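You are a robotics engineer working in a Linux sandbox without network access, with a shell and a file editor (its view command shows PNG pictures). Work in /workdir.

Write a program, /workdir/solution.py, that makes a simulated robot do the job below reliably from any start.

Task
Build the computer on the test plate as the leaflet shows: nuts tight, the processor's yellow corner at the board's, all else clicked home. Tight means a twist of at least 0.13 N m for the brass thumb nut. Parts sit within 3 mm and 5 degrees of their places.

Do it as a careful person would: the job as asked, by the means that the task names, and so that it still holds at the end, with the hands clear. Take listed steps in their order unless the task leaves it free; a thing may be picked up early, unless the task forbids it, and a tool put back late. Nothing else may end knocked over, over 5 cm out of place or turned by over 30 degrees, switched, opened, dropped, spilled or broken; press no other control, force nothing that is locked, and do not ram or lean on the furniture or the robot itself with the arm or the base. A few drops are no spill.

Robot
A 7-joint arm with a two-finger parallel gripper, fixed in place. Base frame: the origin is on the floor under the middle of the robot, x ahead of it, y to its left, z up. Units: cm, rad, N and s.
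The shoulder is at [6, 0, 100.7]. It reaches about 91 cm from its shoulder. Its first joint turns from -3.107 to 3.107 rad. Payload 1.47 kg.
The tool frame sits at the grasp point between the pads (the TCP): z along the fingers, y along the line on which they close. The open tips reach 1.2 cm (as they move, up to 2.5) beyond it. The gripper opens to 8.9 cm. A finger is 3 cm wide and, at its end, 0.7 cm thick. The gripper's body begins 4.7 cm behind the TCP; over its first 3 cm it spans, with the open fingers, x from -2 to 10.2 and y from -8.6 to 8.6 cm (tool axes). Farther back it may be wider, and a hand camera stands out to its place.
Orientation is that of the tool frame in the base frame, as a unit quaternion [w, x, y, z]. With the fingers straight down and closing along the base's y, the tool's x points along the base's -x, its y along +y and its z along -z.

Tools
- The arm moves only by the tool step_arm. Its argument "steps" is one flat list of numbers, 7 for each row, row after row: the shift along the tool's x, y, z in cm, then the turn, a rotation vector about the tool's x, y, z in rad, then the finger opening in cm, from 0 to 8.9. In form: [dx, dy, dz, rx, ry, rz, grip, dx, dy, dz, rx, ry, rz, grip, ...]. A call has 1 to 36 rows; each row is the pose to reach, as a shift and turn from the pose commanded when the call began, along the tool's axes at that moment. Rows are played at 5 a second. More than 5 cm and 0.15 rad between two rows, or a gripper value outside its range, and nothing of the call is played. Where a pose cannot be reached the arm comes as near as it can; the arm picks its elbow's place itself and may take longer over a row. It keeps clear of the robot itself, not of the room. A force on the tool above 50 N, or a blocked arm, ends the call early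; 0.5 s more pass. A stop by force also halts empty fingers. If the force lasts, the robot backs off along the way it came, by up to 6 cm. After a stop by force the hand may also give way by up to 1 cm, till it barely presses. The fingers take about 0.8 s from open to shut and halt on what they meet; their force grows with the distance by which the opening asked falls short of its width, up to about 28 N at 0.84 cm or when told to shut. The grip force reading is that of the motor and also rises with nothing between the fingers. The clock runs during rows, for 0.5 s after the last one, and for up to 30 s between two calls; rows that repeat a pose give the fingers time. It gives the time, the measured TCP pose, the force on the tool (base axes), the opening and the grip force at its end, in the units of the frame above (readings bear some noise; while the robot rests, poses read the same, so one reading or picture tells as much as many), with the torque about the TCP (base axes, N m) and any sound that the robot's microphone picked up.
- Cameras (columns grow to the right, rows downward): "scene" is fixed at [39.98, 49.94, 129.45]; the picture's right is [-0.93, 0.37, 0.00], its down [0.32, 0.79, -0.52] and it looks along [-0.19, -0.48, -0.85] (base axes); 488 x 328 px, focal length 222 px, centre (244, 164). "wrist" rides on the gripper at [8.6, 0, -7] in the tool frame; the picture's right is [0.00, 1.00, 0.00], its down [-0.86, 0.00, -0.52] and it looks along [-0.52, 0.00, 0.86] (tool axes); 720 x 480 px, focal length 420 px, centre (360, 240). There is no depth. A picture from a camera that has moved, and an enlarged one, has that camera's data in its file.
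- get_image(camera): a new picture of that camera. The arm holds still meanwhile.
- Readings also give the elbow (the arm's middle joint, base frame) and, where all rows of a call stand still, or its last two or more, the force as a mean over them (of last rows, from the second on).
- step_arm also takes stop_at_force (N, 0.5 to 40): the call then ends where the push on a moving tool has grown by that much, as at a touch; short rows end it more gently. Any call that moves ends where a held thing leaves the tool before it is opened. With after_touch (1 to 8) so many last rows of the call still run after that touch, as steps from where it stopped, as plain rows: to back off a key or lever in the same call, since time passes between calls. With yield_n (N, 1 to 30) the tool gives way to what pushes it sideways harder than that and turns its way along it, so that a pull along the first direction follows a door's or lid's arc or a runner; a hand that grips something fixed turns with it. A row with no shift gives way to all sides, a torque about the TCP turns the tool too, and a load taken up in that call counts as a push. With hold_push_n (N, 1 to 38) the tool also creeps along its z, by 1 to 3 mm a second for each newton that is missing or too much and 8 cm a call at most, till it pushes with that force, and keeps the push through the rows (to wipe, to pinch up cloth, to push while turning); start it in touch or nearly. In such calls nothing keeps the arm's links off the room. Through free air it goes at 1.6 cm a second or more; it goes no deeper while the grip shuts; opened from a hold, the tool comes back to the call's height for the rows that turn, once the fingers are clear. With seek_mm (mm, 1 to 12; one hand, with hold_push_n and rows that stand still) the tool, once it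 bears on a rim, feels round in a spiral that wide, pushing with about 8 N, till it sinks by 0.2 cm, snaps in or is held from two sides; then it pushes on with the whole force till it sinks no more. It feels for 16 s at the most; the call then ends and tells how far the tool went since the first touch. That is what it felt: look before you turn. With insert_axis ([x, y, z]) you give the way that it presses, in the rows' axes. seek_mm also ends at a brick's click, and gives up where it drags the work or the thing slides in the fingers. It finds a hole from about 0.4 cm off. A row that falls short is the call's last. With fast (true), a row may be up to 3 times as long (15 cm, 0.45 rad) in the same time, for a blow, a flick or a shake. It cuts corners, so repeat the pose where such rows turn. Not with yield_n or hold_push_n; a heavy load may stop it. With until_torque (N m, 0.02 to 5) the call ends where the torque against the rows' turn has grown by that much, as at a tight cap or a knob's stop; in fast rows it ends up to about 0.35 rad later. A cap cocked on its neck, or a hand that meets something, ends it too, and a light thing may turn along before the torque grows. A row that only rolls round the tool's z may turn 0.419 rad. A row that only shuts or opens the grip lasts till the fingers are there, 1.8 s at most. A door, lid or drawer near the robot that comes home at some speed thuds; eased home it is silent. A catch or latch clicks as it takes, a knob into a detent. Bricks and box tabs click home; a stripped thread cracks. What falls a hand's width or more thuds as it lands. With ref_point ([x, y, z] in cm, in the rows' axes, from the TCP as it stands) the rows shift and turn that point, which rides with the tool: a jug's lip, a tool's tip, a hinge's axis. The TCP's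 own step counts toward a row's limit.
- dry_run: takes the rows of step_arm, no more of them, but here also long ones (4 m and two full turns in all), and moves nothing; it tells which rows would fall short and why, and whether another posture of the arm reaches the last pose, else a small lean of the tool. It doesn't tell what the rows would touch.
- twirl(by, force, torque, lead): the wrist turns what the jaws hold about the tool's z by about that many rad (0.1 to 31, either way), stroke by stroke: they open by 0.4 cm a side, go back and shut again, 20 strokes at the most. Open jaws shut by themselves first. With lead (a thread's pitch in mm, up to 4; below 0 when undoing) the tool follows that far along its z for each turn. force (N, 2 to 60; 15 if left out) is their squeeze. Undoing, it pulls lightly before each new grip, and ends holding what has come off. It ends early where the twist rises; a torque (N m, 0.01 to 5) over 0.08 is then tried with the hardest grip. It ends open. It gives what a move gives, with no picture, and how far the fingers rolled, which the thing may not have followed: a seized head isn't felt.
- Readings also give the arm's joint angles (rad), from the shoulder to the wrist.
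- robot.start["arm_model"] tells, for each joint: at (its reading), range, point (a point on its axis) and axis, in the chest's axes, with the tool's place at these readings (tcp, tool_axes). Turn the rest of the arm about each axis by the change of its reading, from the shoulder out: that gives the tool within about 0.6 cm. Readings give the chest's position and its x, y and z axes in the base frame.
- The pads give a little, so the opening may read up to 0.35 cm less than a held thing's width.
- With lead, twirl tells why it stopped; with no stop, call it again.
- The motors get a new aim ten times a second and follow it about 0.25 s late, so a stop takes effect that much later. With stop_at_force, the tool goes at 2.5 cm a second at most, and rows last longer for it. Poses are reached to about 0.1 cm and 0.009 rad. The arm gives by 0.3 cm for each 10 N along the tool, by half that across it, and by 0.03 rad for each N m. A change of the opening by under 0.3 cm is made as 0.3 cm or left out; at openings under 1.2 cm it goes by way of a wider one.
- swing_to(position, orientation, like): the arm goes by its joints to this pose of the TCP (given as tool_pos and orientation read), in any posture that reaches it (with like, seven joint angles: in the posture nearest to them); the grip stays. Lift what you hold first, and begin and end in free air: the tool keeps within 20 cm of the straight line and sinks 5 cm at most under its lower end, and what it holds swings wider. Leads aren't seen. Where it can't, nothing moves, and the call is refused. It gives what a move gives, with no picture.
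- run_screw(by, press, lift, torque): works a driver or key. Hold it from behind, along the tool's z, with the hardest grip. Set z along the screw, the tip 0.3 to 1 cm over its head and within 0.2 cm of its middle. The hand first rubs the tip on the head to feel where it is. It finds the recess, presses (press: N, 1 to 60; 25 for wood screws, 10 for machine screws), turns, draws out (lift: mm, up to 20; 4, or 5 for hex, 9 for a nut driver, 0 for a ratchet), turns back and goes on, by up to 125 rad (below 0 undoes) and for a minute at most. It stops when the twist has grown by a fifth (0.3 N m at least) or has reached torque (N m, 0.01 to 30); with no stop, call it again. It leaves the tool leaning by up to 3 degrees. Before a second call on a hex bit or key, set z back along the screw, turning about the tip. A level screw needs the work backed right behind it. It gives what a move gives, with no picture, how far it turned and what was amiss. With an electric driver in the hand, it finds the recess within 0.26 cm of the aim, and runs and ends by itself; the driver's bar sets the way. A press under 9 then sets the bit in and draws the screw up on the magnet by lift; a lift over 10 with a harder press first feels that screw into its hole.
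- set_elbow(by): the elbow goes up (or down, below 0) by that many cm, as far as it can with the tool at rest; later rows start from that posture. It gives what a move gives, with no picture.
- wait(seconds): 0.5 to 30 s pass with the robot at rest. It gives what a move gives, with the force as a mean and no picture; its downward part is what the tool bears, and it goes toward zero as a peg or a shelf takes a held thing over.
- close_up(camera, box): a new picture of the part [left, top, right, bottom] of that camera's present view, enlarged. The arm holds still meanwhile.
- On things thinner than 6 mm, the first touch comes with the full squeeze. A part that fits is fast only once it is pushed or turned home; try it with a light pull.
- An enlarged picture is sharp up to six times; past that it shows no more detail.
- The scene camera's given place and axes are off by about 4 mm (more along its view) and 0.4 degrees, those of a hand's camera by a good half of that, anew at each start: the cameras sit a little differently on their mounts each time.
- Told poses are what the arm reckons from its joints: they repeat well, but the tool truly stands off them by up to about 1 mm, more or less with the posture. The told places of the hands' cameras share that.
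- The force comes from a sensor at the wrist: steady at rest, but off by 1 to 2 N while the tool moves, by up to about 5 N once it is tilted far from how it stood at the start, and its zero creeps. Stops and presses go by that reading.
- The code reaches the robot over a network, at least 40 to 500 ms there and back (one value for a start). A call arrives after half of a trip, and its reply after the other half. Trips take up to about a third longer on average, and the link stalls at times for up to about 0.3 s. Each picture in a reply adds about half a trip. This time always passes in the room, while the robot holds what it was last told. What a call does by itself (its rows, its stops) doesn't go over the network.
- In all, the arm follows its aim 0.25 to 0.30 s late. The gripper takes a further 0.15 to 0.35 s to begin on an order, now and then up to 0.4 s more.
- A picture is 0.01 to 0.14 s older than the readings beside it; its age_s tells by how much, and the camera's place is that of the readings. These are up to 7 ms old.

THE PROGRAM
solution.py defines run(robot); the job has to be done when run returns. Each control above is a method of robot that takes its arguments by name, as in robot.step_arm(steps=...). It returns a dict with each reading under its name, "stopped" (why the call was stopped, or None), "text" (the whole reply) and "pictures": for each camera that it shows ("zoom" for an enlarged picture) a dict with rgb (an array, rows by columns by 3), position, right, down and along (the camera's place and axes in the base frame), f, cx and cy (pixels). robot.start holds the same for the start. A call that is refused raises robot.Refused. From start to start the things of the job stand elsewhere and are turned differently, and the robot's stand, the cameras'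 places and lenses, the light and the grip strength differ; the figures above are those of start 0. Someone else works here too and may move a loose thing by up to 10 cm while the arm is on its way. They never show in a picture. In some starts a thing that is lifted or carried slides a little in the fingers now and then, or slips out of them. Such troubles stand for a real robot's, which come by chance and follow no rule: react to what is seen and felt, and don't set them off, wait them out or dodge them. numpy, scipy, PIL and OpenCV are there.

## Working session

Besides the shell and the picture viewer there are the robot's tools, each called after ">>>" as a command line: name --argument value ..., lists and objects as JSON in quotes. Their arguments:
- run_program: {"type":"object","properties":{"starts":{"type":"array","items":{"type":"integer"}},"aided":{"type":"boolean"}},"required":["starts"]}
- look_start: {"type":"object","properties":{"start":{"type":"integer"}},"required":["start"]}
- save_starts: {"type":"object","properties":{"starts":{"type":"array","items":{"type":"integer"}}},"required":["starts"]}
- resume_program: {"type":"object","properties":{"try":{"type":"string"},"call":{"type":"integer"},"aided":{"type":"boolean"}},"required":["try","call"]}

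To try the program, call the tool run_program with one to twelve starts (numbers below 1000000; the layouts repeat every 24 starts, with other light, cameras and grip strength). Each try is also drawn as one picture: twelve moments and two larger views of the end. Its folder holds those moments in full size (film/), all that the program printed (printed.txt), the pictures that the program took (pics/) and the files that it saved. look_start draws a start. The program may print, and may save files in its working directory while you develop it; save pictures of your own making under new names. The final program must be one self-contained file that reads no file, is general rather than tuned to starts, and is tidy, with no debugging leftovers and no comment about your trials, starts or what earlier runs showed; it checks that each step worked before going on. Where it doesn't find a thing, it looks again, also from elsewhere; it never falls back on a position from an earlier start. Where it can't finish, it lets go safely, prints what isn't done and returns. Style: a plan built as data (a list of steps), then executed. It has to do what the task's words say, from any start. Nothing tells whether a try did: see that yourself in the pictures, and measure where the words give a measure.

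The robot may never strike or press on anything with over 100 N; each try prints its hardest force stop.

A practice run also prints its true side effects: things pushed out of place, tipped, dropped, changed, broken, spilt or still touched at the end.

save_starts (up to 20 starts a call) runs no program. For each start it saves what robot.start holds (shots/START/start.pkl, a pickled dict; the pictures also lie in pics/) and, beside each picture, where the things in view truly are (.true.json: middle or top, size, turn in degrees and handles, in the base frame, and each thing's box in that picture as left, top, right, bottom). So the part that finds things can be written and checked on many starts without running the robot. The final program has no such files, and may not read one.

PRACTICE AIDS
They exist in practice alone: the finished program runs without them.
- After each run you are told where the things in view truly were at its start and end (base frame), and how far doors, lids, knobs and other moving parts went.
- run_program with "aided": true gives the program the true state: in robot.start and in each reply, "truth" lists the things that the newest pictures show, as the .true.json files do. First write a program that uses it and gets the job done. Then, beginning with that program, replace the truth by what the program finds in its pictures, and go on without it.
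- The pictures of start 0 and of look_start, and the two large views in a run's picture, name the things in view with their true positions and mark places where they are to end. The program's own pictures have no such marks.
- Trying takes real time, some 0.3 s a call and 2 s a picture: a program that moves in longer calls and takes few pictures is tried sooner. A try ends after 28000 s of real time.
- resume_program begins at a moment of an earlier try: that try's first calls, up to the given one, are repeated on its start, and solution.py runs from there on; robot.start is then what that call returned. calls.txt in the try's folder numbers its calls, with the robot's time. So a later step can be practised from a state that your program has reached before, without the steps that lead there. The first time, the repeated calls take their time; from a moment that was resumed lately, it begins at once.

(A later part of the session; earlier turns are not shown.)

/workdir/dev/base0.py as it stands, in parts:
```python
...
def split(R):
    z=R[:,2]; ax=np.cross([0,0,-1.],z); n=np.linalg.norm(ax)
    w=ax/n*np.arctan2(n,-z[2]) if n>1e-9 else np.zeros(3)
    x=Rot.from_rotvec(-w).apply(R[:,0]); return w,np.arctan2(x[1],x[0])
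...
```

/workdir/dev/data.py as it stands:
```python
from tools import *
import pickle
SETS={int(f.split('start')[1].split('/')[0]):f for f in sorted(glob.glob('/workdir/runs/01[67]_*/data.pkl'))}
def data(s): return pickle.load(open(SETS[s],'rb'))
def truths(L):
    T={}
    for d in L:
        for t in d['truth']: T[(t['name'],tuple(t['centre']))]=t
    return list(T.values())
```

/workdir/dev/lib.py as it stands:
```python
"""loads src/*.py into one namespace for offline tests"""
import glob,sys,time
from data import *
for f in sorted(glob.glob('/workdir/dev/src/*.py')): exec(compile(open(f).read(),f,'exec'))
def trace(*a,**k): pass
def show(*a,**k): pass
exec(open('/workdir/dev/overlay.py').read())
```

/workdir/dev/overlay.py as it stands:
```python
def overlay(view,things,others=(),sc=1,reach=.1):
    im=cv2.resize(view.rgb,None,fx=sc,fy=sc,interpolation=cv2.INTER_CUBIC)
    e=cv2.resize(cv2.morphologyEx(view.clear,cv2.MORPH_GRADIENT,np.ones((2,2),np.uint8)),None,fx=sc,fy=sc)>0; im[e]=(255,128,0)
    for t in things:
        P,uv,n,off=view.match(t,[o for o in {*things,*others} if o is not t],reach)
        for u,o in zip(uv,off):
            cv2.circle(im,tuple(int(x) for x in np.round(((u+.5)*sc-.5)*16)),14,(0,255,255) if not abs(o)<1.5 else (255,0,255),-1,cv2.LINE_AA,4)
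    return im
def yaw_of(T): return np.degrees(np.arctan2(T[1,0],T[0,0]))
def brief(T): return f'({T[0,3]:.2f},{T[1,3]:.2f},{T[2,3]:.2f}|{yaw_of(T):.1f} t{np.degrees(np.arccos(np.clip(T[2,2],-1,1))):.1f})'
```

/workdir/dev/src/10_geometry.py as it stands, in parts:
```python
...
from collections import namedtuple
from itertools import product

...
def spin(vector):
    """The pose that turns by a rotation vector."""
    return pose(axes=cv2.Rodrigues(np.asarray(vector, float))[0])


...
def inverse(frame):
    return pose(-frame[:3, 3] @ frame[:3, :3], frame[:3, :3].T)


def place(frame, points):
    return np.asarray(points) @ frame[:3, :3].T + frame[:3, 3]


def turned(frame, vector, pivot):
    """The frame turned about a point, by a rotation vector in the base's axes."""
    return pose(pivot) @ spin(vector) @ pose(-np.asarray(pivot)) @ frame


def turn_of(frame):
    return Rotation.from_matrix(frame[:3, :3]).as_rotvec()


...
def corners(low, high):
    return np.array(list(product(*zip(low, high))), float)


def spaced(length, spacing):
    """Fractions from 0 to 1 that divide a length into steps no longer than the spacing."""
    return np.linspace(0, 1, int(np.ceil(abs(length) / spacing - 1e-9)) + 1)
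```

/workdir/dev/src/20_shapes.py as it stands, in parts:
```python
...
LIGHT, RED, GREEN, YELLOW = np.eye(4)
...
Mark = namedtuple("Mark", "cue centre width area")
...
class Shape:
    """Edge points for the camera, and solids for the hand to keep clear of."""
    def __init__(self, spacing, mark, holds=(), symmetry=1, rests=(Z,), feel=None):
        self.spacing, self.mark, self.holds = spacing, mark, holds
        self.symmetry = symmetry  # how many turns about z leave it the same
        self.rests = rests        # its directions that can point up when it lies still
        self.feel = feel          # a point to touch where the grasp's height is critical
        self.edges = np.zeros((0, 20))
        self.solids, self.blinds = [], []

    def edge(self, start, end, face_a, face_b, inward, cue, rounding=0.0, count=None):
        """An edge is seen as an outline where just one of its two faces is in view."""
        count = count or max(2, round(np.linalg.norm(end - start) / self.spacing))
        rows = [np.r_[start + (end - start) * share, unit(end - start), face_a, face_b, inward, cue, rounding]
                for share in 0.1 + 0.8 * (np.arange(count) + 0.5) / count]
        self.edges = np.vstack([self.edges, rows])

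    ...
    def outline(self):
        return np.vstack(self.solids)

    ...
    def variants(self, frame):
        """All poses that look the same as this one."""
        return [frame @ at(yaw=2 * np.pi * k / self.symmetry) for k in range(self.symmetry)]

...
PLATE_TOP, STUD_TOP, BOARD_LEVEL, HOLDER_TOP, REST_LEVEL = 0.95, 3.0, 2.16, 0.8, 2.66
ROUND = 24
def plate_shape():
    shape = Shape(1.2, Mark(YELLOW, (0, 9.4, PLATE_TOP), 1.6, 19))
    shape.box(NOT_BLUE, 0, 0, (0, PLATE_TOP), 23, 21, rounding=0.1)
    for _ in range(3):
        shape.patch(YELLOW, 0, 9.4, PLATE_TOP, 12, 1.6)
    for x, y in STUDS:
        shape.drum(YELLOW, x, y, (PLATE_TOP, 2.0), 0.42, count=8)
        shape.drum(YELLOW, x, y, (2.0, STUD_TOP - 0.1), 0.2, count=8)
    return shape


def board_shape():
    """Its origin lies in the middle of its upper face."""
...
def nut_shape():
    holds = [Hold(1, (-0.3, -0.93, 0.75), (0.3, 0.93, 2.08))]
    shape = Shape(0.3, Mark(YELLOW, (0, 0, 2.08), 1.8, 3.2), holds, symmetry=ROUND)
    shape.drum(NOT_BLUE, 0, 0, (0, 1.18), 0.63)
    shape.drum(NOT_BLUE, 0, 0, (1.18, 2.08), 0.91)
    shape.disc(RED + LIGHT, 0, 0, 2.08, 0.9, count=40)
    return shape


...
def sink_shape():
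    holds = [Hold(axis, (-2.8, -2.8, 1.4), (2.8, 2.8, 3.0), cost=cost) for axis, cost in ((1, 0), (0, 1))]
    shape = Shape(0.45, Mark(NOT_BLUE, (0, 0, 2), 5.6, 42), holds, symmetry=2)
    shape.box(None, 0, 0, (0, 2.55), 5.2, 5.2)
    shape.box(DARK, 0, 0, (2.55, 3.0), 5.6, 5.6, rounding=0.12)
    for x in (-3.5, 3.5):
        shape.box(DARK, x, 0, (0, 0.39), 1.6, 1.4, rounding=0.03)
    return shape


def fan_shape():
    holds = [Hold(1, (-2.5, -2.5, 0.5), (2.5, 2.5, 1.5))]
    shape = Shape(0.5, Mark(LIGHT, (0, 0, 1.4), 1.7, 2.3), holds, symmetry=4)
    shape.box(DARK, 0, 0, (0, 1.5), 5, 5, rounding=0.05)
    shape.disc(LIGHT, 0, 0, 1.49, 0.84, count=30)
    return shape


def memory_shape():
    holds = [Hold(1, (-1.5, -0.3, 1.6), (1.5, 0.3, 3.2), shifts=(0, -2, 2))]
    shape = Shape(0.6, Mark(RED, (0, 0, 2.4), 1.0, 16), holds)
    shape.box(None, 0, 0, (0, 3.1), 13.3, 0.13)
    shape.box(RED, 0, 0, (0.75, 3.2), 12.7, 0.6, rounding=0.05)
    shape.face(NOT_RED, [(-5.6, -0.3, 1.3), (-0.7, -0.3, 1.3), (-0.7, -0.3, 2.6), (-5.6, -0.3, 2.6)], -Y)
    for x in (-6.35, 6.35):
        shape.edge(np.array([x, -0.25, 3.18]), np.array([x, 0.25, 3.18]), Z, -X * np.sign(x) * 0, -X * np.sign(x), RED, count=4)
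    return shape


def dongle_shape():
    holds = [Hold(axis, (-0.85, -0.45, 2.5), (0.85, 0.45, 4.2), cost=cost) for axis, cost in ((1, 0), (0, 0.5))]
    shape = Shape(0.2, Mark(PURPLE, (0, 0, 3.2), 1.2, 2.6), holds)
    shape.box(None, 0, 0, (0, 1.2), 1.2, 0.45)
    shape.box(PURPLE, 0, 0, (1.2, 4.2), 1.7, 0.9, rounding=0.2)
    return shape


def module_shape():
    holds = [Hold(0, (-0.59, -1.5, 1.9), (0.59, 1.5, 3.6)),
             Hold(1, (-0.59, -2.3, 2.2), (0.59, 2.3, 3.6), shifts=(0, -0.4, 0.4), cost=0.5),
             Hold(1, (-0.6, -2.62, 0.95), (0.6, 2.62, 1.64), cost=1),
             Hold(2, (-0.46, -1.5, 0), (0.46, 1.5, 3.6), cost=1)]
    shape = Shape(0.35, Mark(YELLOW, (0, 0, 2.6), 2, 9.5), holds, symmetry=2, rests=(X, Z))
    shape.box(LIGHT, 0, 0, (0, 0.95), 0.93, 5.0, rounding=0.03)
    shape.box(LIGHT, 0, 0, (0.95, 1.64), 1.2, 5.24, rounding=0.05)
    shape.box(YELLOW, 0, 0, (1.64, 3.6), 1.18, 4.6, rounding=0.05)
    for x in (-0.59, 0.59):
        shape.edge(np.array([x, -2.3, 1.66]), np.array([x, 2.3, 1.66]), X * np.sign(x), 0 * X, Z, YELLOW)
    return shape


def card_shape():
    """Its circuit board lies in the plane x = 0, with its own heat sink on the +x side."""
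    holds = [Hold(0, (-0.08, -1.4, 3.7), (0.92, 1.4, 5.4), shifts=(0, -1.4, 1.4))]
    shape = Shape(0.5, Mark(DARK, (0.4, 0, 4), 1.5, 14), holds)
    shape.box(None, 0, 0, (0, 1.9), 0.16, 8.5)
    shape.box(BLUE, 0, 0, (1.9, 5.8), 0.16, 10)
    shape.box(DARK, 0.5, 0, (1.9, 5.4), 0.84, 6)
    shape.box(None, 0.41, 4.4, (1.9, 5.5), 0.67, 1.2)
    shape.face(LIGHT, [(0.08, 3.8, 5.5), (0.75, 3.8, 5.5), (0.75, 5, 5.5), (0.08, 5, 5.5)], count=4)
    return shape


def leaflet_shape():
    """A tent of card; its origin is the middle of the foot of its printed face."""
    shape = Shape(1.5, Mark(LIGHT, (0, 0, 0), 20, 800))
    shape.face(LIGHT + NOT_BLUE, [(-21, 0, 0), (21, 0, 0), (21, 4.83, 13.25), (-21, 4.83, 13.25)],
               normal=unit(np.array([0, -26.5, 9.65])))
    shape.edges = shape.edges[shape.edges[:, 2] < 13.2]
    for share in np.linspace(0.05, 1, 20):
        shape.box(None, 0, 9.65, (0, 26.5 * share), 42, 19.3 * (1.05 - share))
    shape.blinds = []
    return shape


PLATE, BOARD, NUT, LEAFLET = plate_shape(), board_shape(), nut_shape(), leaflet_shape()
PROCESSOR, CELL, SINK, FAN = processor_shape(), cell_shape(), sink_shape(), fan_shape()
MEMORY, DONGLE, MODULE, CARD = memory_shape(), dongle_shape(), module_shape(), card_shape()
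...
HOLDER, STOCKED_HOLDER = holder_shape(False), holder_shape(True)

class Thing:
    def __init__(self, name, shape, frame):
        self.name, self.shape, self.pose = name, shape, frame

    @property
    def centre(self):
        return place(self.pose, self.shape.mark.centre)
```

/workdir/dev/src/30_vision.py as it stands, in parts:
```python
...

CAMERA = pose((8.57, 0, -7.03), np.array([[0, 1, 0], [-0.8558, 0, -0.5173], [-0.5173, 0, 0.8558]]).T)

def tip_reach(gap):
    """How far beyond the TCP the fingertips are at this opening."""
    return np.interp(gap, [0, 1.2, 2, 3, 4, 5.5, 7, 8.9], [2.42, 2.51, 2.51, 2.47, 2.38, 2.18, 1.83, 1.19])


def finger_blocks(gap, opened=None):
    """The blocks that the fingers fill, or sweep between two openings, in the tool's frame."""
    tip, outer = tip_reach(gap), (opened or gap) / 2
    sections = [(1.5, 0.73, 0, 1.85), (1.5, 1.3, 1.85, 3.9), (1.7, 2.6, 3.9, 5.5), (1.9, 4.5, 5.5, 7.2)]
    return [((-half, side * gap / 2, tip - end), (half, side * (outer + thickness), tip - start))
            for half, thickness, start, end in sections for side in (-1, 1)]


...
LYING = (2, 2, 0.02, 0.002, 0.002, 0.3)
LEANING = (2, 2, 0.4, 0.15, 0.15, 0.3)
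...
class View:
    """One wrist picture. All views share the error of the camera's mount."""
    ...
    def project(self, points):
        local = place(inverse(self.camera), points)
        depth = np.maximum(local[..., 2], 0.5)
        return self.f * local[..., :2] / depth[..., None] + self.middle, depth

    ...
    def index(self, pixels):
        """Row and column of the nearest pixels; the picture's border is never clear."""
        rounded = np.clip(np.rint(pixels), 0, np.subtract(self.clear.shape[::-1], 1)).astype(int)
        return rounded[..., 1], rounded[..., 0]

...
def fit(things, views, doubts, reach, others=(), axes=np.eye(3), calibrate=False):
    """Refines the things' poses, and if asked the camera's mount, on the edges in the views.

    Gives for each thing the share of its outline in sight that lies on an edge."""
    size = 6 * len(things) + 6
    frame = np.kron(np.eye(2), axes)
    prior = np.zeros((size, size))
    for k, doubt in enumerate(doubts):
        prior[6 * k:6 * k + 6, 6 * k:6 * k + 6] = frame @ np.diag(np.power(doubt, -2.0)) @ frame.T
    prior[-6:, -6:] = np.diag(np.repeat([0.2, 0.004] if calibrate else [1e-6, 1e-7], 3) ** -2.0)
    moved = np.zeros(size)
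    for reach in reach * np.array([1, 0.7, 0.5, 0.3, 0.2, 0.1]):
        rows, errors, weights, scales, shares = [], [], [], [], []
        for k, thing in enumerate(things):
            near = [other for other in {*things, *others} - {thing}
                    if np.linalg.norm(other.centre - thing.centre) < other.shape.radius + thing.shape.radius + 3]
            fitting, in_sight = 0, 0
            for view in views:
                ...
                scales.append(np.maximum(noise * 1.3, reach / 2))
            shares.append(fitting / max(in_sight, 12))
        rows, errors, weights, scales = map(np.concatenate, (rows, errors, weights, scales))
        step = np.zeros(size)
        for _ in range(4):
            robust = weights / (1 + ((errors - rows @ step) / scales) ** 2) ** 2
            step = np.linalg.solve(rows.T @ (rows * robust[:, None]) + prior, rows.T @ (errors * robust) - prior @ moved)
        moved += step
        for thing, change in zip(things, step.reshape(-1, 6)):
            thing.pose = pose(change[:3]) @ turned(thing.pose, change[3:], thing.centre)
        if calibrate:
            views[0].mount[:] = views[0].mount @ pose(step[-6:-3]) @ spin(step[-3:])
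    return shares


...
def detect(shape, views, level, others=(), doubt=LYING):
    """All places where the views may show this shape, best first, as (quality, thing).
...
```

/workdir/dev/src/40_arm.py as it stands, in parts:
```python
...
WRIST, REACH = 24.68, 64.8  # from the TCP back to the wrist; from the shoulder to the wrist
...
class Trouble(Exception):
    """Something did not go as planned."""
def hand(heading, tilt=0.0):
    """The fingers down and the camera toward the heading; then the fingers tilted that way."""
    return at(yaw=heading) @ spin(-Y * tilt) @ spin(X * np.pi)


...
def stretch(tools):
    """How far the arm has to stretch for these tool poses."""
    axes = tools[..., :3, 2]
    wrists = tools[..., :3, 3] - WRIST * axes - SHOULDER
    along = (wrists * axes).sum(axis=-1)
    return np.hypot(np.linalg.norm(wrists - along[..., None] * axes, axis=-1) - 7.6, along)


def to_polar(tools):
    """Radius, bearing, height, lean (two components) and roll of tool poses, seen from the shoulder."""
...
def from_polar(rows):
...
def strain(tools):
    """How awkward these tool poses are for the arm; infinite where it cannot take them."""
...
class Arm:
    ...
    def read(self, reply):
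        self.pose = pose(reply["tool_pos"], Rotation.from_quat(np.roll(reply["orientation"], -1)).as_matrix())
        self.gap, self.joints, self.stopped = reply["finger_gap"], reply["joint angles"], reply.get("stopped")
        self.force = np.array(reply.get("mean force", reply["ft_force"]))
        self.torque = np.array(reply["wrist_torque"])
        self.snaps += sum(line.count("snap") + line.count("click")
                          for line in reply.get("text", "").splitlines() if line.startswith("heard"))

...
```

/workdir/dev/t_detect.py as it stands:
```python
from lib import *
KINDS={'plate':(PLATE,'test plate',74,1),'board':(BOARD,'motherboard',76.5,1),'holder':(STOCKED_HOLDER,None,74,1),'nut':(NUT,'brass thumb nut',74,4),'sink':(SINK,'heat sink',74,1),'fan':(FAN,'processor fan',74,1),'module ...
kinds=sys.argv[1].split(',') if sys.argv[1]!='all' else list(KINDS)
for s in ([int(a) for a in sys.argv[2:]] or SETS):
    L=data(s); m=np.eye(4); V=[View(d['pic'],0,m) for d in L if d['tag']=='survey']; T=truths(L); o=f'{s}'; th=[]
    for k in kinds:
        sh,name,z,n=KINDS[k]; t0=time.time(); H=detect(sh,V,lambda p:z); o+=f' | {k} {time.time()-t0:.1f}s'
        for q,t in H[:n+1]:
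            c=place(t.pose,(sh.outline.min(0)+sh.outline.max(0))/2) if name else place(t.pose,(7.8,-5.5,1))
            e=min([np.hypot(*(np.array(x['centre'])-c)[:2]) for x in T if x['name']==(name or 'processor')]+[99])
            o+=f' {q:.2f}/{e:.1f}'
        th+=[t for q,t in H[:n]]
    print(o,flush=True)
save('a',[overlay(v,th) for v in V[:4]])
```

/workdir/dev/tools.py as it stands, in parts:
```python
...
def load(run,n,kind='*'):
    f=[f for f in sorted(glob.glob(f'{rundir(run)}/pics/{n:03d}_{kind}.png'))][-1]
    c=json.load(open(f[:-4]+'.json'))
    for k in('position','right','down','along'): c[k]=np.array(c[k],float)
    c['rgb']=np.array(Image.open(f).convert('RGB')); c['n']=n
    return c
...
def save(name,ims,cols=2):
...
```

```bash
cd /workdir/dev; python3 - <<'EOF'
import re
p='src/20_shapes.py'; s=open(p).read()
s=s[:s.index('def leaflet_shape')]+s[s.index('PLATE, BOARD, NUT, LEAFLET'):]
s=s.replace('PLATE, BOARD, NUT, LEAFLET = plate_shape(), board_shape(), nut_shape(), leaflet_shape()','PLATE, BOARD, NUT = plate_shape(), board_shape(), nut_shape()')
s=s[:s.index('class Thing:')]+'''class Thing:
    """A thing of the job. It moves along with its host: the thing it sits on, or the arm."""

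    def __init__(self, name, shape, frame, host=None):
        self.name, self.shape, self.host = name, shape, host
        self.pose = frame

    @property
    def pose(self):
        return self.host.pose @ self.offset if self.host else self.offset

    @pose.setter
    def pose(self, frame):
        self.offset = inverse(self.host.pose) @ frame if self.host else frame

    @property
    def centre(self):
        return place(self.pose, self.shape.mark.centre)

    def put_on(self, host):
        frame, self.host = self.pose, host
        self.pose = frame
'''
s=s.replace("self.feel = feel          # a point to touch where the grasp's height is critical","self.feel = feel          # a point on its top that a fingertip can touch or press")
s=s.replace("shape = Shape(0.3, Mark(YELLOW, (0, 0, 2.08), 1.8, 3.2), holds, symmetry=ROUND)","shape = Shape(0.3, Mark(YELLOW, (0, 0, 2.08), 1.8, 3.2), holds, symmetry=ROUND, feel=(0, 0, 2.08))")
s=s.replace("5.6, 42), holds, symmetry=2)","5.6, 42), holds, symmetry=2, feel=(0, 0, 3))")
s=s.replace("1.7, 2.3), holds, symmetry=4)","1.7, 2.3), holds, symmetry=4, feel=(0, 0, 1.5))")
s=s.replace("1.0, 16), holds)","1.0, 16), holds, feel=(0, 0, 3.2))")
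s=s.replace("1.2, 2.6), holds)","1.2, 2.6), holds, feel=(0, 0, 4.2))")
s=s.replace("symmetry=2, rests=(X, Z))","symmetry=2, rests=(X, Z), feel=(0, 0, 3.6))")
s=s.replace("1.5, 14), holds)","1.5, 14), holds, feel=(0, 0, 5.8))")
s=s.replace("shape = Shape(1.2, Mark(YELLOW, (0, 9.4, PLATE_TOP), 1.6, 19))","shape = Shape(1.2, Mark(YELLOW, (0, 9.4, PLATE_TOP), 1.6, 19), feel=(0, 0, PLATE_TOP))")
s=s.replace("shape.edge(np.array([x, -0.25, 3.18]), np.array([x, 0.25, 3.18]), Z, -X * np.sign(x) * 0, -X * np.sign(x), RED, count=4)","shape.edge(np.array([x, -0.25, 3.18]), np.array([x, 0.25, 3.18]), Z, 0 * X, -X * np.sign(x), RED, count=4)")
open(p,'w').write(s)
p='src/30_vision.py'; s=open(p).read()
s=s.replace("sections = [(1.5, 0.73, 0, 1.85), (1.5, 1.3, 1.85, 3.9), (1.7, 2.6, 3.9, 5.5), (1.9, 4.5, 5.5, 7.2)]","sections = [(PAD, 0.73, 0, 1.85), (PAD, 1.3, 1.85, 3.9), (1.1, 2.2, 3.9, 5.5), (1.1, 3.6, 5.5, 7.2)]")
s=s.replace("CAMERA = pose(","PAD = 1.45  # half the width of a finger\nCAMERA = pose(")
s=s.replace("""        for thing, change in zip(things, step.reshape(-1, 6)):
            thing.pose = pose(change[:3]) @ turned(thing.pose, change[3:], thing.centre)
""","""        frames = [pose(change[:3]) @ turned(thing.pose, change[3:], thing.centre)
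                  for thing, change in zip(things, step.reshape(-1, 6))]
        for thing, frame in zip(things, frames):
            thing.pose = frame
""")
open(p,'w').write(s)
EOF
cat > t_cal.py <<'EOF'
from lib import *
# survey -> holder -> calibration ; stores mounts
M={}
for s in SETS:
    L=data(s); m=np.eye(4); V=[View(d['pic'],0,m) for d in L if d['tag']=='survey']; C=[View(d['pic'],0,m) for d in L if d['tag']=='calib']
    t0=time.time(); q,H=detect(STOCKED_HOLDER,V,lambda p:74)[0]; t1=time.time()
    out=[]
    for reach in (.6,.3,.2):
        sh=fit([H],C,[LYING],reach,calibrate=True); out.append(f'{sh[0]:.2f}')
    m2=m.copy(); 
    T=[t for t in truths(L) if t['name']=='processor']
    print(s,f'{q:.2f} {t1-t0:.1f}s',out,m[:3,3],turn_of(m)*1000,brief(H.pose),np.array(T[0]['centre'])-place(H.pose,(7.8,-5.5,1.2)) if T else '')
    M[s]=m
pickle.dump(M,open('mounts.pkl','wb'))
save('a',[overlay(v,[H]) for v in C[:4]])
EOF
python3 t_cal.py
```

```text
58 0.61 5.8s ['0.82', '0.79', '0.79'] [ 0.083 -0.261  0.066] [ 4.056 -0.277 -0.834] (59.91,3.45,74.80|-95.2 t0.0) [ 0.066 -0.073 -0.007]
59 0.66 2.9s ['0.84', '0.81', '0.81'] [0.061 0.158 0.018] [-1.13  -0.099 -0.401] (51.60,10.99,74.79|-90.3 t0.1) [ 0.036 -0.017 -0.007]
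48 0.61 6.6s ['0.86', '0.85', '0.85'] [ 0.001 -0.153  0.046] [0.952 2.681 1.398] (66.85,2.86,74.81|-93.6 t0.1) [-0.072 -0.028 -0.015]
49 0.65 4.8s ['0.84', '0.84', '0.83'] [-0.194  0.141  0.191] [ 3.93  -0.288 -2.079] (71.91,3.99,74.81|-89.7 t0.1) [ 0.045 -0.164 -0.029]
50 0.53 4.2s ['0.72', '0.71', '0.72'] [-0.283 -0.189 -0.146] [-3.252 -4.088 -0.506] (63.81,6.15,74.80|-97.7 t0.1) [-0.017 -0.058 -0.024]
52 0.62 4.9s ['0.77', '0.74', '0.73'] [-0.118  0.022  0.025] [-0.887  3.743 -0.963] (62.60,10.46,74.81|-95.0 t0.2) [-0.043  0.029 -0.038]
54 0.68 4.4s ['0.76', '0.74', '0.73'] [ 0.068 -0.028 -0.006] [ 2.571 -1.077 -1.888] (52.22,-23.08,74.80|-135.5 t0.1) [ 0.193  0.022 -0.021]
55 0.57 4.6s ['0.74', '0.73', '0.72'] [ 0.274  0.036 -0.087] [-1.188  0.508 -1.736] (68.53,4.12,74.80|-85.5 t0.0) [-0.064  0.091 -0.003]
56 0.48 5.8s ['0.77', '0.77', '0.77'] [-0.079  0.119 -0.781] [-5.1   -0.553  0.18 ] (66.12,1.38,74.79|-94.7 t0.1) [ 0.001 -0.056 -0.002]
61 0.71 3.7s ['0.83', '0.82', '0.82'] [0.136 0.014 0.152] [ 1.646  3.305 -0.072] (55.18,18.74,74.80|-86.6 t0.1) [-0.053  0.073 -0.016]
64 0.60 4.7s ['0.88', '0.87', '0.88'] [ 0.06   0.064 -0.49 ] [ 1.194 -1.177  1.646] (63.93,-4.82,74.80|-91.1 t0.1) [ 0.016  0.013 -0.015]
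65 0.64 3.1s ['0.67', '0.66', '0.66'] [ 0.212 -0.083  0.045] [-0.843  3.119  0.878] (53.24,3.99,74.80|-102.0 t0.1) [-0.041  0.097 -0.009]
69 0.66 5.3s ['0.86', '0.86', '0.86'] [ 0.183 -0.169 -0.187] [-0.578  0.101 -2.231] (67.77,8.96,74.78|-91.4 t0.1) [-0.08   0.001  0.005]
71 0.71 3.8s ['0.85', '0.85', '0.85'] [ 0.136 -0.035 -0.215] [-0.329 -0.751 -3.442] (55.58,14.96,74.78|-88.9 t0.1) [-0.038 -0.151  0.012]
```

View /workdir/view/a.png

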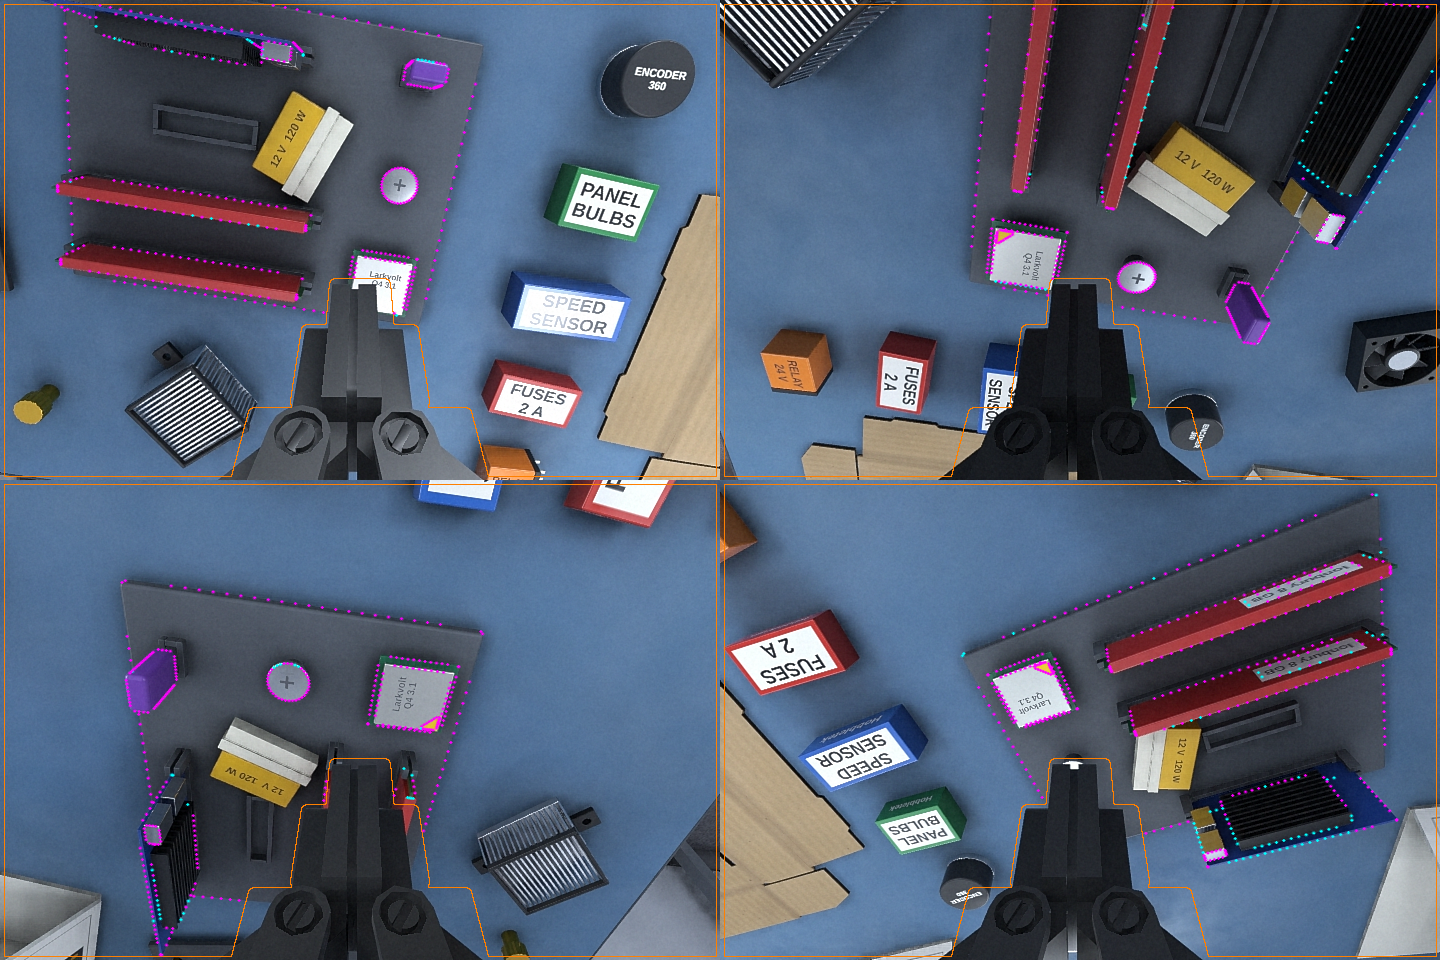

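```bash
cd /workdir/dev; sed -i 's/np.repeat(\[0.2, 0.004\] if calibrate else \[1e-6, 1e-7\], 3) \*\* -2.0)/(np.array([0.2, 0.2, 0.4, 0.004, 0.004, 0.004]) * (calibrate or 1e-5)) ** -2.0)/' src/30_vision.py
sed -i "s/m=np.eye(4); V=/m=pickle.load(open('mounts.pkl','rb'))[s]; V=/" t_detect.py; python3 t_detect.py nut,sink,fan,module
```

```text
58 | nut 0.5s 0.95/0.1 0.94/0.1 0.91/0.1 0.91/0.1 0.55/31.3 | sink 2.0s 0.36/53.6 0.31/75.0 | fan 2.0s 0.33/75.8 0.32/73.9 | module 17.1s 0.67/0.1 0.53/32.1
59 | nut 0.5s 0.94/0.1 0.93/0.1 0.91/0.2 0.84/0.2 0.54/24.5 | sink 2.4s 0.33/46.6 0.29/48.8 | fan 2.0s 0.39/5.0 0.37/62.2 | module 16.7s 0.65/0.1 0.47/30.4
48 | nut 0.5s 0.92/0.1 0.84/0.1 0.82/0.1 0.76/0.1 0.45/16.8 | sink 2.4s 0.54/0.1 0.42/70.4 | fan 1.7s 0.72/0.1 0.32/8.1 | module 16.9s 0.56/58.2 0.52/10.0
49 | nut 0.4s 0.92/0.2 0.90/0.2 0.90/0.2 0.88/0.2 0.49/31.2 | sink 2.4s 0.48/0.2 0.35/53.6 | fan 1.8s 0.84/0.2 0.30/72.9 | module 15.7s 0.56/0.1 0.43/12.5
50 | nut 0.5s 0.92/0.1 0.91/0.1 0.90/0.1 0.89/0.1 0.47/30.5 | sink 2.5s 0.60/0.1 0.32/58.7 | fan 1.6s 0.71/0.1 0.39/80.7 | module 16.6s 0.58/0.2 0.52/45.2
52 | nut 0.5s 0.85/0.2 0.83/0.2 0.77/0.2 0.74/0.1 0.42/24.5 | sink 2.4s 0.38/68.5 0.33/73.0 | fan 1.8s 0.62/0.2 0.33/66.1 | module 16.9s 0.67/0.2 0.47/30.3
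54 | nut 0.4s 0.90/0.2 0.88/0.3 0.88/0.3 0.82/0.3 0.49/48.9 | sink 1.8s 0.51/0.2 0.39/69.3 | fan 1.8s 0.34/71.8 0.33/13.7 | module 11.9s 0.74/0.2 0.54/33.5
55 | nut 0.5s 0.93/0.1 0.91/0.0 0.90/0.1 0.89/0.1 0.52/26.5 | sink 2.5s 0.44/0.1 0.37/47.7 | fan 1.7s 0.76/0.0 0.48/76.5 | module 16.9s 0.75/0.1 0.51/46.6
56 | nut 0.5s 0.87/0.2 0.84/0.1 0.83/0.1 0.77/0.1 0.58/55.5 | sink 2.1s 0.45/0.1 0.42/57.8 | fan 2.0s 0.74/0.1 0.31/75.8 | module 18.7s 0.62/0.2 0.54/38.3
61 | nut 0.5s 0.95/0.1 0.94/0.1 0.93/0.1 0.92/0.1 0.39/18.3 | sink 2.6s 0.54/0.1 0.38/37.6 | fan 1.9s 0.77/0.1 0.45/70.6 | module 18.8s 0.69/0.2 0.42/27.7
64 | nut 0.5s 0.93/0.1 0.92/0.1 0.91/0.1 0.90/0.1 0.52/20.8 | sink 2.3s 0.57/0.1 0.43/74.5 | fan 2.0s 0.88/0.2 0.33/21.0 | module 18.3s 0.62/0.1 0.53/23.9
65 | nut 0.8s 0.88/0.2 0.84/0.1 0.83/0.1 0.83/0.1 0.50/21.5 | sink 2.8s 0.35/48.9 0.31/43.2 | fan 2.5s 0.69/0.1 0.35/66.5 | module 18.9s 0.57/32.1 0.46/35.6
69 | nut 0.6s 0.95/0.2 0.94/0.1 0.94/0.1 0.94/0.1 0.50/24.2 | sink 3.4s 0.66/0.1 0.41/45.3 | fan 2.0s 0.89/0.1 0.36/72.2 | module 17.8s 0.74/0.2 0.54/27.1
71 | nut 0.6s 0.94/0.2 0.94/0.2 0.93/0.1 0.92/0.1 0.69/32.7 | sink 2.8s 0.60/0.1 0.36/52.1 | fan 2.2s 0.86/0.2 0.37/66.8 | module 20.6s 0.47/18.8 0.47/31.3
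```

```bash
cd /workdir/dev; cat > src/50_planning.py <<'EOF'

# ------------------------------------------------------------------ planning

MAP_ORIGIN, MAP_CELLS, MAP_SCALE = np.array([-10, -100]), (2000, 1300), 10
TILTS = np.radians([0, 4, 8, 12, 16, 20, 25, 30, 35, 40, 45, 50, 55, -5, -10, -20, -30, -35, -40])
HANDLING = 12  # the cost of putting a part down once more to grasp it anew

# The tool's pose in the part's frame, the part's width there, the opening to come with, a cost.
Grasp = namedtuple("Grasp", "frame width opened cost")


def cells(points):
    """Columns and rows of these points in the maps of the bench."""
    return np.clip(np.rint((points[..., :2] - MAP_ORIGIN) * MAP_SCALE), 0, np.subtract(MAP_CELLS[::-1], 1)).astype(np.int32)


def read_map(layer, points):
    index = cells(np.asarray(points))
    return layer[index[..., 1], index[..., 0]]


def widened(layer, margin):
    size = 2 * round(margin * MAP_SCALE) + 1
    return cv2.dilate(layer, cv2.getStructuringElement(cv2.MORPH_ELLIPSE, (size, size)))


def skin(low, high, spacing):
    """A grid of points over the faces of a block."""
    shares = np.array(list(product(*(spaced(length, spacing) for length in np.subtract(high, low)))))
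    return low + shares[(shares % 1 == 0).any(axis=1)] * np.subtract(high, low)


@lru_cache(None)
def hand_points(gap, opened):
    """Points on the fingertips, and on the rest of the hand, in the tool's frame."""
    blocks = finger_blocks(gap, opened)
    body = [((-2, -8.6, -7.7), (2, 8.6, -4.7)), ((2, -5, -10), (10.2, 5, -4.7)), ((-4.5, -4.5, -20), (4.5, 4.5, -9))]
    return (np.vstack([skin(*block, 0.3 if k < 2 else 0.7) for k, block in enumerate(blocks[:4])]),
            np.vstack([skin(*block, 1.3 if k < 6 else 3) for k, block in enumerate(blocks[4:] + body)]))


def lowest_point(tool, gap):
    """The middle of the fingertips' lowest edge or face, from the TCP, in the base's axes."""
    side = -np.sign(tool[2, 0]) * min(1, abs(tool[2, 0]) / 0.15)
    point = tool[:3, :3] @ (PAD * side, 0, tip_reach(gap))
    return point - Z * PAD * abs(tool[2, 0]) * (1 - abs(side))


class Terrain:
    """How high things stand on the bench: those of the job, and whatever else is there."""

    def __init__(self, things, level, clutter):
        known = np.full(MAP_CELLS, level, np.float32)
        solids = [place(thing.pose, solid) for thing in things for solid in thing.shape.solids]
        for solid in sorted(solids, key=lambda points: points[:, 2].max()):
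            cv2.fillConvexPoly(known, cv2.convexHull(cells(solid)), float(solid[:, 2].max()))
        self.fine, self.fat, self.clutter = widened(known, 0.1), widened(known, 0.6), level + clutter
        self.cruise = np.maximum(np.maximum(self.fat, level + 2), widened(self.clutter, 0.6))

    @staticmethod
    def clearance(layer, tools, points):
        moved = points @ tools[:, :3, :3].transpose(0, 2, 1) + tools[:, None, :3, 3]
        return (moved[..., 2] - read_map(layer, moved)).min(axis=1)

    def cost(self, tools, gap, opened):
        """How awkward and how cramped these poses are, as ends of a move straight down."""
        cost = np.maximum(strain(tools), strain(pose(2 * Z) @ tools))
        usable = np.isfinite(cost)
        tips, body = hand_points(gap, opened)
        tools = tools[usable]
        tight, roomy, body_room = (self.clearance(layer, tools, points) for layer, points in
                                   [(self.fine, tips), (self.fat, tips), (self.fat, body)])
        unknown = np.minimum(self.clearance(self.clutter, tools, tips), self.clearance(self.clutter, tools, body) - 1.5)
        cost[usable] += np.where((tight < -0.03) | (body_room < 0.2), np.inf,
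                                 20 * np.clip(0.1 - roomy, 0, 0.1) + 2 * np.maximum(1.5 - body_room, 0) ** 2
                                 + 5 * np.maximum(-0.03 - unknown, 0))
        return cost

    def best(self, tools, gap, preference=0):
        """The least costly of these tool poses."""
        cost = self.cost(np.array(tools), gap, gap) + preference
        if not np.isfinite(cost.min()):
            raise Trouble("there is no way to bring the hand there")
        return tools[cost.argmin()]

    def route(self, start, goal, points):
        """A way between two polar poses for these points of the hand: up, in, round, out, down."""
        options = []
        for height, radius, upright in product((0, *(self.fine.min() + np.array([8, 10, 12, 15, 19, 24, 30]))),
                                               (np.inf, 66, 58, 50, 42), (1, 0.4, 0)):
            def leaving(end):
                top = max(end[2], height)
                return [end, np.r_[end[:2], end[2] + upright * (top - end[2]), end[3:]],
                        np.r_[min(end[0], radius), end[1], top, end[3:]]]

            stations = np.array(leaving(start) + leaving(goal)[::-1])
            legs = np.linalg.norm(np.diff(stations, axis=0) * (1, 55, 1, 20, 20, 12), axis=1)
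            options.append((stations, legs))
        best = (np.inf, None)
        for stations, legs in sorted(options, key=lambda option: option[1].sum()):
            if legs.sum() >= best[0]:
                break
            path = np.vstack([start] + [a + spaced(length, 1.5)[1:, None] * (b - a)
                                        for a, b, length in zip(stations, stations[1:], legs)] + [goal])
            tools = from_polar(path)
            cost = (legs.sum() + 3 * (np.maximum(2.5 - self.clearance(self.cruise, tools, points), 0) ** 2).sum()
                    + 100 * np.maximum(stretch(tools) - REACH + 0.2, 0).sum() + 20 * np.isinf(strain(tools)).sum())
            best = min(best, (cost, path), key=lambda option: option[0])
        return best[1]


@lru_cache(None)
def grasps_of(shape):
    """Every way to pinch one of the shape's holds from above, with the fingers tilted or not."""
    pad = np.array([(x, 0, -z) for x in np.linspace(-PAD, PAD, 30) for z in np.linspace(0, 2, 21)])
    blinds, grasps = np.array(shape.blinds), []
    for hold, up, side, tilt, lift in product(shape.holds, shape.rests, (1, -1), TILTS, (0, 0.15, 0.4)):
        closing, block = side * np.eye(3)[hold.axis], corners(hold.low, hold.high)
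        top, width = (block @ up).max(), np.ptp(block @ closing)
        depth = min(np.ptp(block @ up), 2) - lift
        if closing @ up or depth < 0.25 or (lift > 0.2 and depth < 0.7):
            continue
        forward = np.cross(up, closing)
        frame = pose(axes=np.array([forward, closing, -up]).T) @ spin(Y * tilt)
        points = place(frame, pad + Z * tip_reach(width))
        lowest = (points @ up).min()
        contact = points[points @ up <= lowest + depth].mean(axis=0)
        for shift in hold.shifts:
            offset = block.mean(axis=0) + shift * forward - contact
            grasp = pose(offset + up * (top - depth - lowest - offset @ up)) @ frame
            opened = max(width + 1, 1.8)
            fingers = place(grasp, hand_points(width + 0.05, opened)[0])[:, None, None]
            if not (np.sign(fingers - blinds).sum(axis=2) == 0).all(axis=-1).any():
                grasps.append(Grasp(grasp, width, opened, hold.cost + 3 * lift / depth + 0.3 * abs(shift)))
    return grasps


def grasp_costs(shape, frames, terrain):
    """The cost of each of the shape's grasps (columns) with the part at each of these poses (rows)."""
    return np.transpose([terrain.cost(np.array(frames) @ grasp.frame, grasp.width, grasp.opened) + grasp.cost / 2
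                         for grasp in grasps_of(shape)])


def plan_move(part, goal, stops, terrain):
    """The first move of the cheapest way to bring a part to its goal, by way of stops if need be.

    Gives the grasp, the part's pose to take it by, and the pose and number of the place
    to bring it to: 0 for the goal, 1 for the first of the stops, and so on."""
    frames = np.array([part.shape.variants(frame) for frame in (part.pose, goal, *stops)])
    eased = np.concatenate([frames[:1], pose(0.15 * Z) @ frames[1:]])
    table = grasp_costs(part.shape, eased.reshape(-1, 4, 4), terrain).reshape(*frames.shape[:2], -1)
    costs = table.min(axis=1)
    moves = (costs[:, None] + costs).min(axis=2) + HANDLING
    ahead = np.where(np.arange(len(frames)) == 1, 0, np.inf)
    for _ in range(3):
        ahead = np.minimum(ahead, (moves + ahead).min(axis=1))
    there = 1 + (moves[0] + ahead)[1:].argmin()
    if not np.isfinite(moves[0, there] + ahead[there]):
        raise Trouble(f"there is no way to bring the {part.name} to its place")
    choice = (costs[0] + costs[there]).argmin()
    trace('plan', part.name, 'to', there - 1, 'cost', costs[0, choice], costs[there, choice], 'ahead', ahead[there], 'direct', moves[0, 1] - HANDLING)
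    return (grasps_of(part.shape)[choice], frames[0, table[0, :, choice].argmin()],
            frames[there, table[there, :, choice].argmin()], there - 1)
EOF
sed -i 's/^from itertools import product/from functools import lru_cache\nfrom itertools import product/' src/10_geometry.py
cat > t_grasps.py <<'EOF'
from lib import *
for n in 'BOARD NUT PROCESSOR CELL SINK FAN MEMORY DONGLE MODULE CARD'.split():
    t0=time.time(); G=grasps_of(globals()[n]); print(n,len(G),f'{time.time()-t0:.1f}s',G[0].frame[:3,3],G[0].width,[len(p) for p in hand_points(G[0].width,G[0].opened)])
T=np.array([pose((60,20,80))@hand(1,.4),pose((40,-20,90))@hand(-2,-.3)@spin(X*.1)]); print(abs(from_polar(to_polar(T))-T).max(),to_polar(T))
print(hand(0,.5)[:3,:3],pose(axes=np.array([X,np.cross(-Z,X),-Z]).T)@spin(Y*.5))
EOF
python3 t_grasps.py
```

```text
BOARD 76 0.3s [ 0.    -5.55   2.485] 3.2800000000000002 [784, 706]
NUT 114 0.0s [0.   0.   3.26] 1.86 [784, 706]
PROCESSOR 76 0.0s [ 0.    -0.     2.597] 3.26 [784, 706]
CELL 38 0.0s [0.   0.   2.51] 2.0 [784, 706]
SINK 228 0.1s [0.    0.    3.557] 5.6 [784, 706]
FAN 76 0.0s [-0.     0.     2.747] 5.0 [784, 706]
MEMORY 342 0.1s [-0.     0.     4.065] 0.6 [784, 706]
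DONGLE 228 0.1s [0.    0.    4.987] 0.9 [784, 706]
MODULE 943 0.4s [-0.    -0.     4.409] 1.18 [784, 706]
CARD 342 0.1s [ 0.42  -0.     6.195] 1.0 [784, 706]
6.611267089340345e-12 [[57.585  0.355 80.     0.241 -0.32   0.645]
 [39.446 -0.532 90.     0.308 -0.07  -1.483]]
[[ 0.878 -0.     0.479]
 [ 0.    -1.    -0.   ]
 [ 0.479  0.    -0.878]] [[ 0.878  0.     0.479  0.   ]
 [ 0.    -1.     0.     0.   ]
 [ 0.479  0.    -0.878  0.   ]
 [ 0.     0.     0.     1.   ]]
```

```bash
cd /workdir/dev; cat > t_close.py <<'EOF'
from lib import *
KINDS={'plate':(PLATE,'test plate'),'board':(BOARD,'motherboard'),'nut':(NUT,'brass thumb nut'),'sink':(SINK,'heat sink'),'fan':(FAN,'processor fan'),'module':(MODULE,'yellow power module')}
k=sys.argv[1]; sh,name=KINDS[k]; ims=[]; M=pickle.load(open('mounts.pkl','rb'))
for s in SETS:
    L=data(s); V=[View(d['pic'],0,M[s]) for d in L if d['tag']==k]; T=truths(L)
    if not V: continue
    H=detect(sh,V,lambda p:76.5 if k=='board' else 74,doubt=LEANING if k=='module' else LYING); o=f'{s} {len(V)}'
    for q,t in H[:2]:
        c=place(t.pose,(sh.outline.min(0)+sh.outline.max(0))/2)
        x=min([x for x in T if x['name']==name],key=lambda x:np.linalg.norm(np.array(x['centre'])-c)); o+=f" | {q:.2f} {np.round(np.array(x['centre'])-c,2)}"
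    print(o)
    if H:
        t=H[0][1]; im=overlay(V[0],[t],sc=2); u,d=V[0].project(t.centre); u=(2*u).astype(int); w=int(sys.argv[2]) if len(sys.argv)>2 else 170
        im=cv2.getRectSubPix(im,(2*w,2*w),(float(u[0]),float(u[1]))); ims.append(cv2.resize(im,(340,340)))
save('a',ims[:8],4)
EOF
python3 t_close.py sink
```

```text
Traceback (most recent call last):
  File "/workdir/dev/t_close.py", line 15, in <module>
    save('a',ims[:8],4)
    ~~~~^^^^^^^^^^^^^^^
  File "/workdir/dev/tools.py", line 18, in save
    h=max(i.shape[0] for i in ims); w=max(i.shape[1] for i in ims); cols=min(cols,len(ims))
ValueError: max() iterable argument is empty
```

View /workdir/view/a.png

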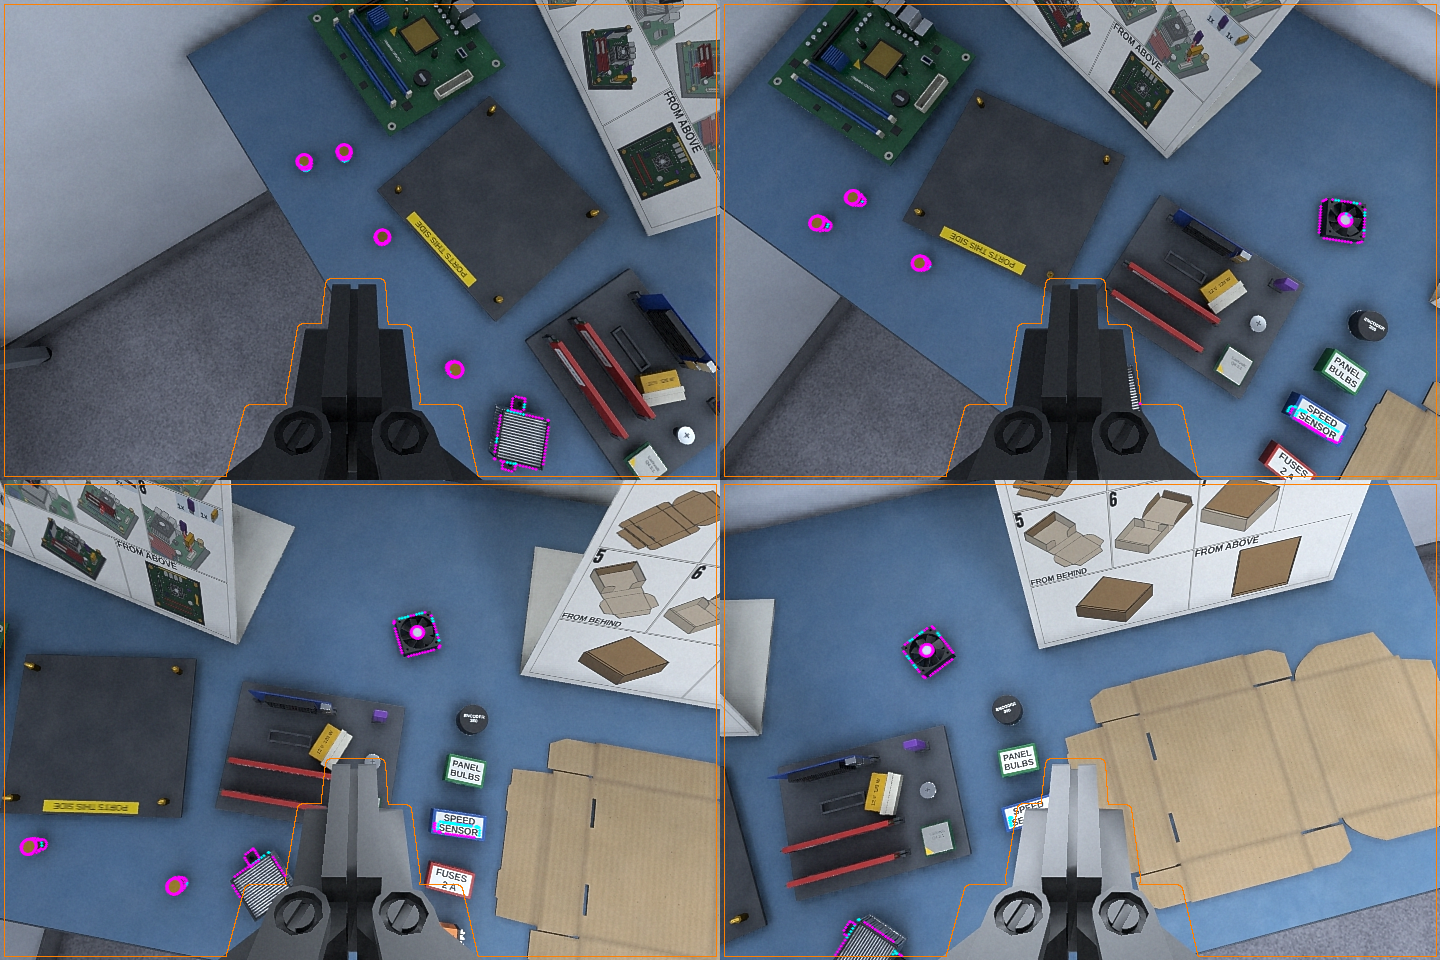

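```bash
cd /workdir/dev; python3 -c "
from data import *
print([d['tag'] for d in data(71)][10:])"; sed -i "s/if d\['tag'\]==k\]/if k in d['tag']]/" t_close.py; python3 t_close.py sink
```

```text
['yellow power module', 'heat sink', 'processor fan', 'brass thumb nut', 'plate', 'board']
58 1 | 0.47 [-0.02  0.82 -0.  ] | 0.22 [  8.22 -16.96  -0.  ]
59 1 | 0.45 [ 0.45 -0.04  0.  ] | 0.35 [-17.3   7.7  -0. ]
48 1 | 0.60 [-0.05 -0.12 -0.  ] | 0.32 [-13.18   4.62  -0.  ]
49 1 | 0.41 [ 14.28 -12.42   0.  ] | 0.32 [-13.22   1.73   0.  ]
50 1 | 0.60 [-0.07 -0.04 -0.  ] | 0.35 [ 12.47 -15.24   0.  ]
52 1 | 0.44 [-15.36   5.51  -0.  ] | 0.16 [-1.34 -1.46 -0.  ]
54 1 | 0.40 [ 0.47  0.28 -0.  ] | 0.33 [10.58 18.79 -0.  ]
55 1 | 0.34 [-16.36   9.78  -0.  ] | 0.30 [-0.06 -1.11 -0.  ]
56 1 | 0.13 [-12.04  -5.53  -0.  ]
61 1 | 0.52 [0.2  0.43 0.  ] | 0.37 [ -6.02 -10.8   -0.  ]
64 1 | 0.70 [-0.02 -0.02 -0.  ]
65 1 | 0.30 [ 1.02  0.07 -0.  ] | 0.26 [-16.46   8.53   0.  ]
69 1 | 0.29 [-12.98  -2.21   0.  ]
71 1 | 0.33 [-13.46   1.63  -0.  ] | 0.18 [-5.58 19.68 -0.  ]
```

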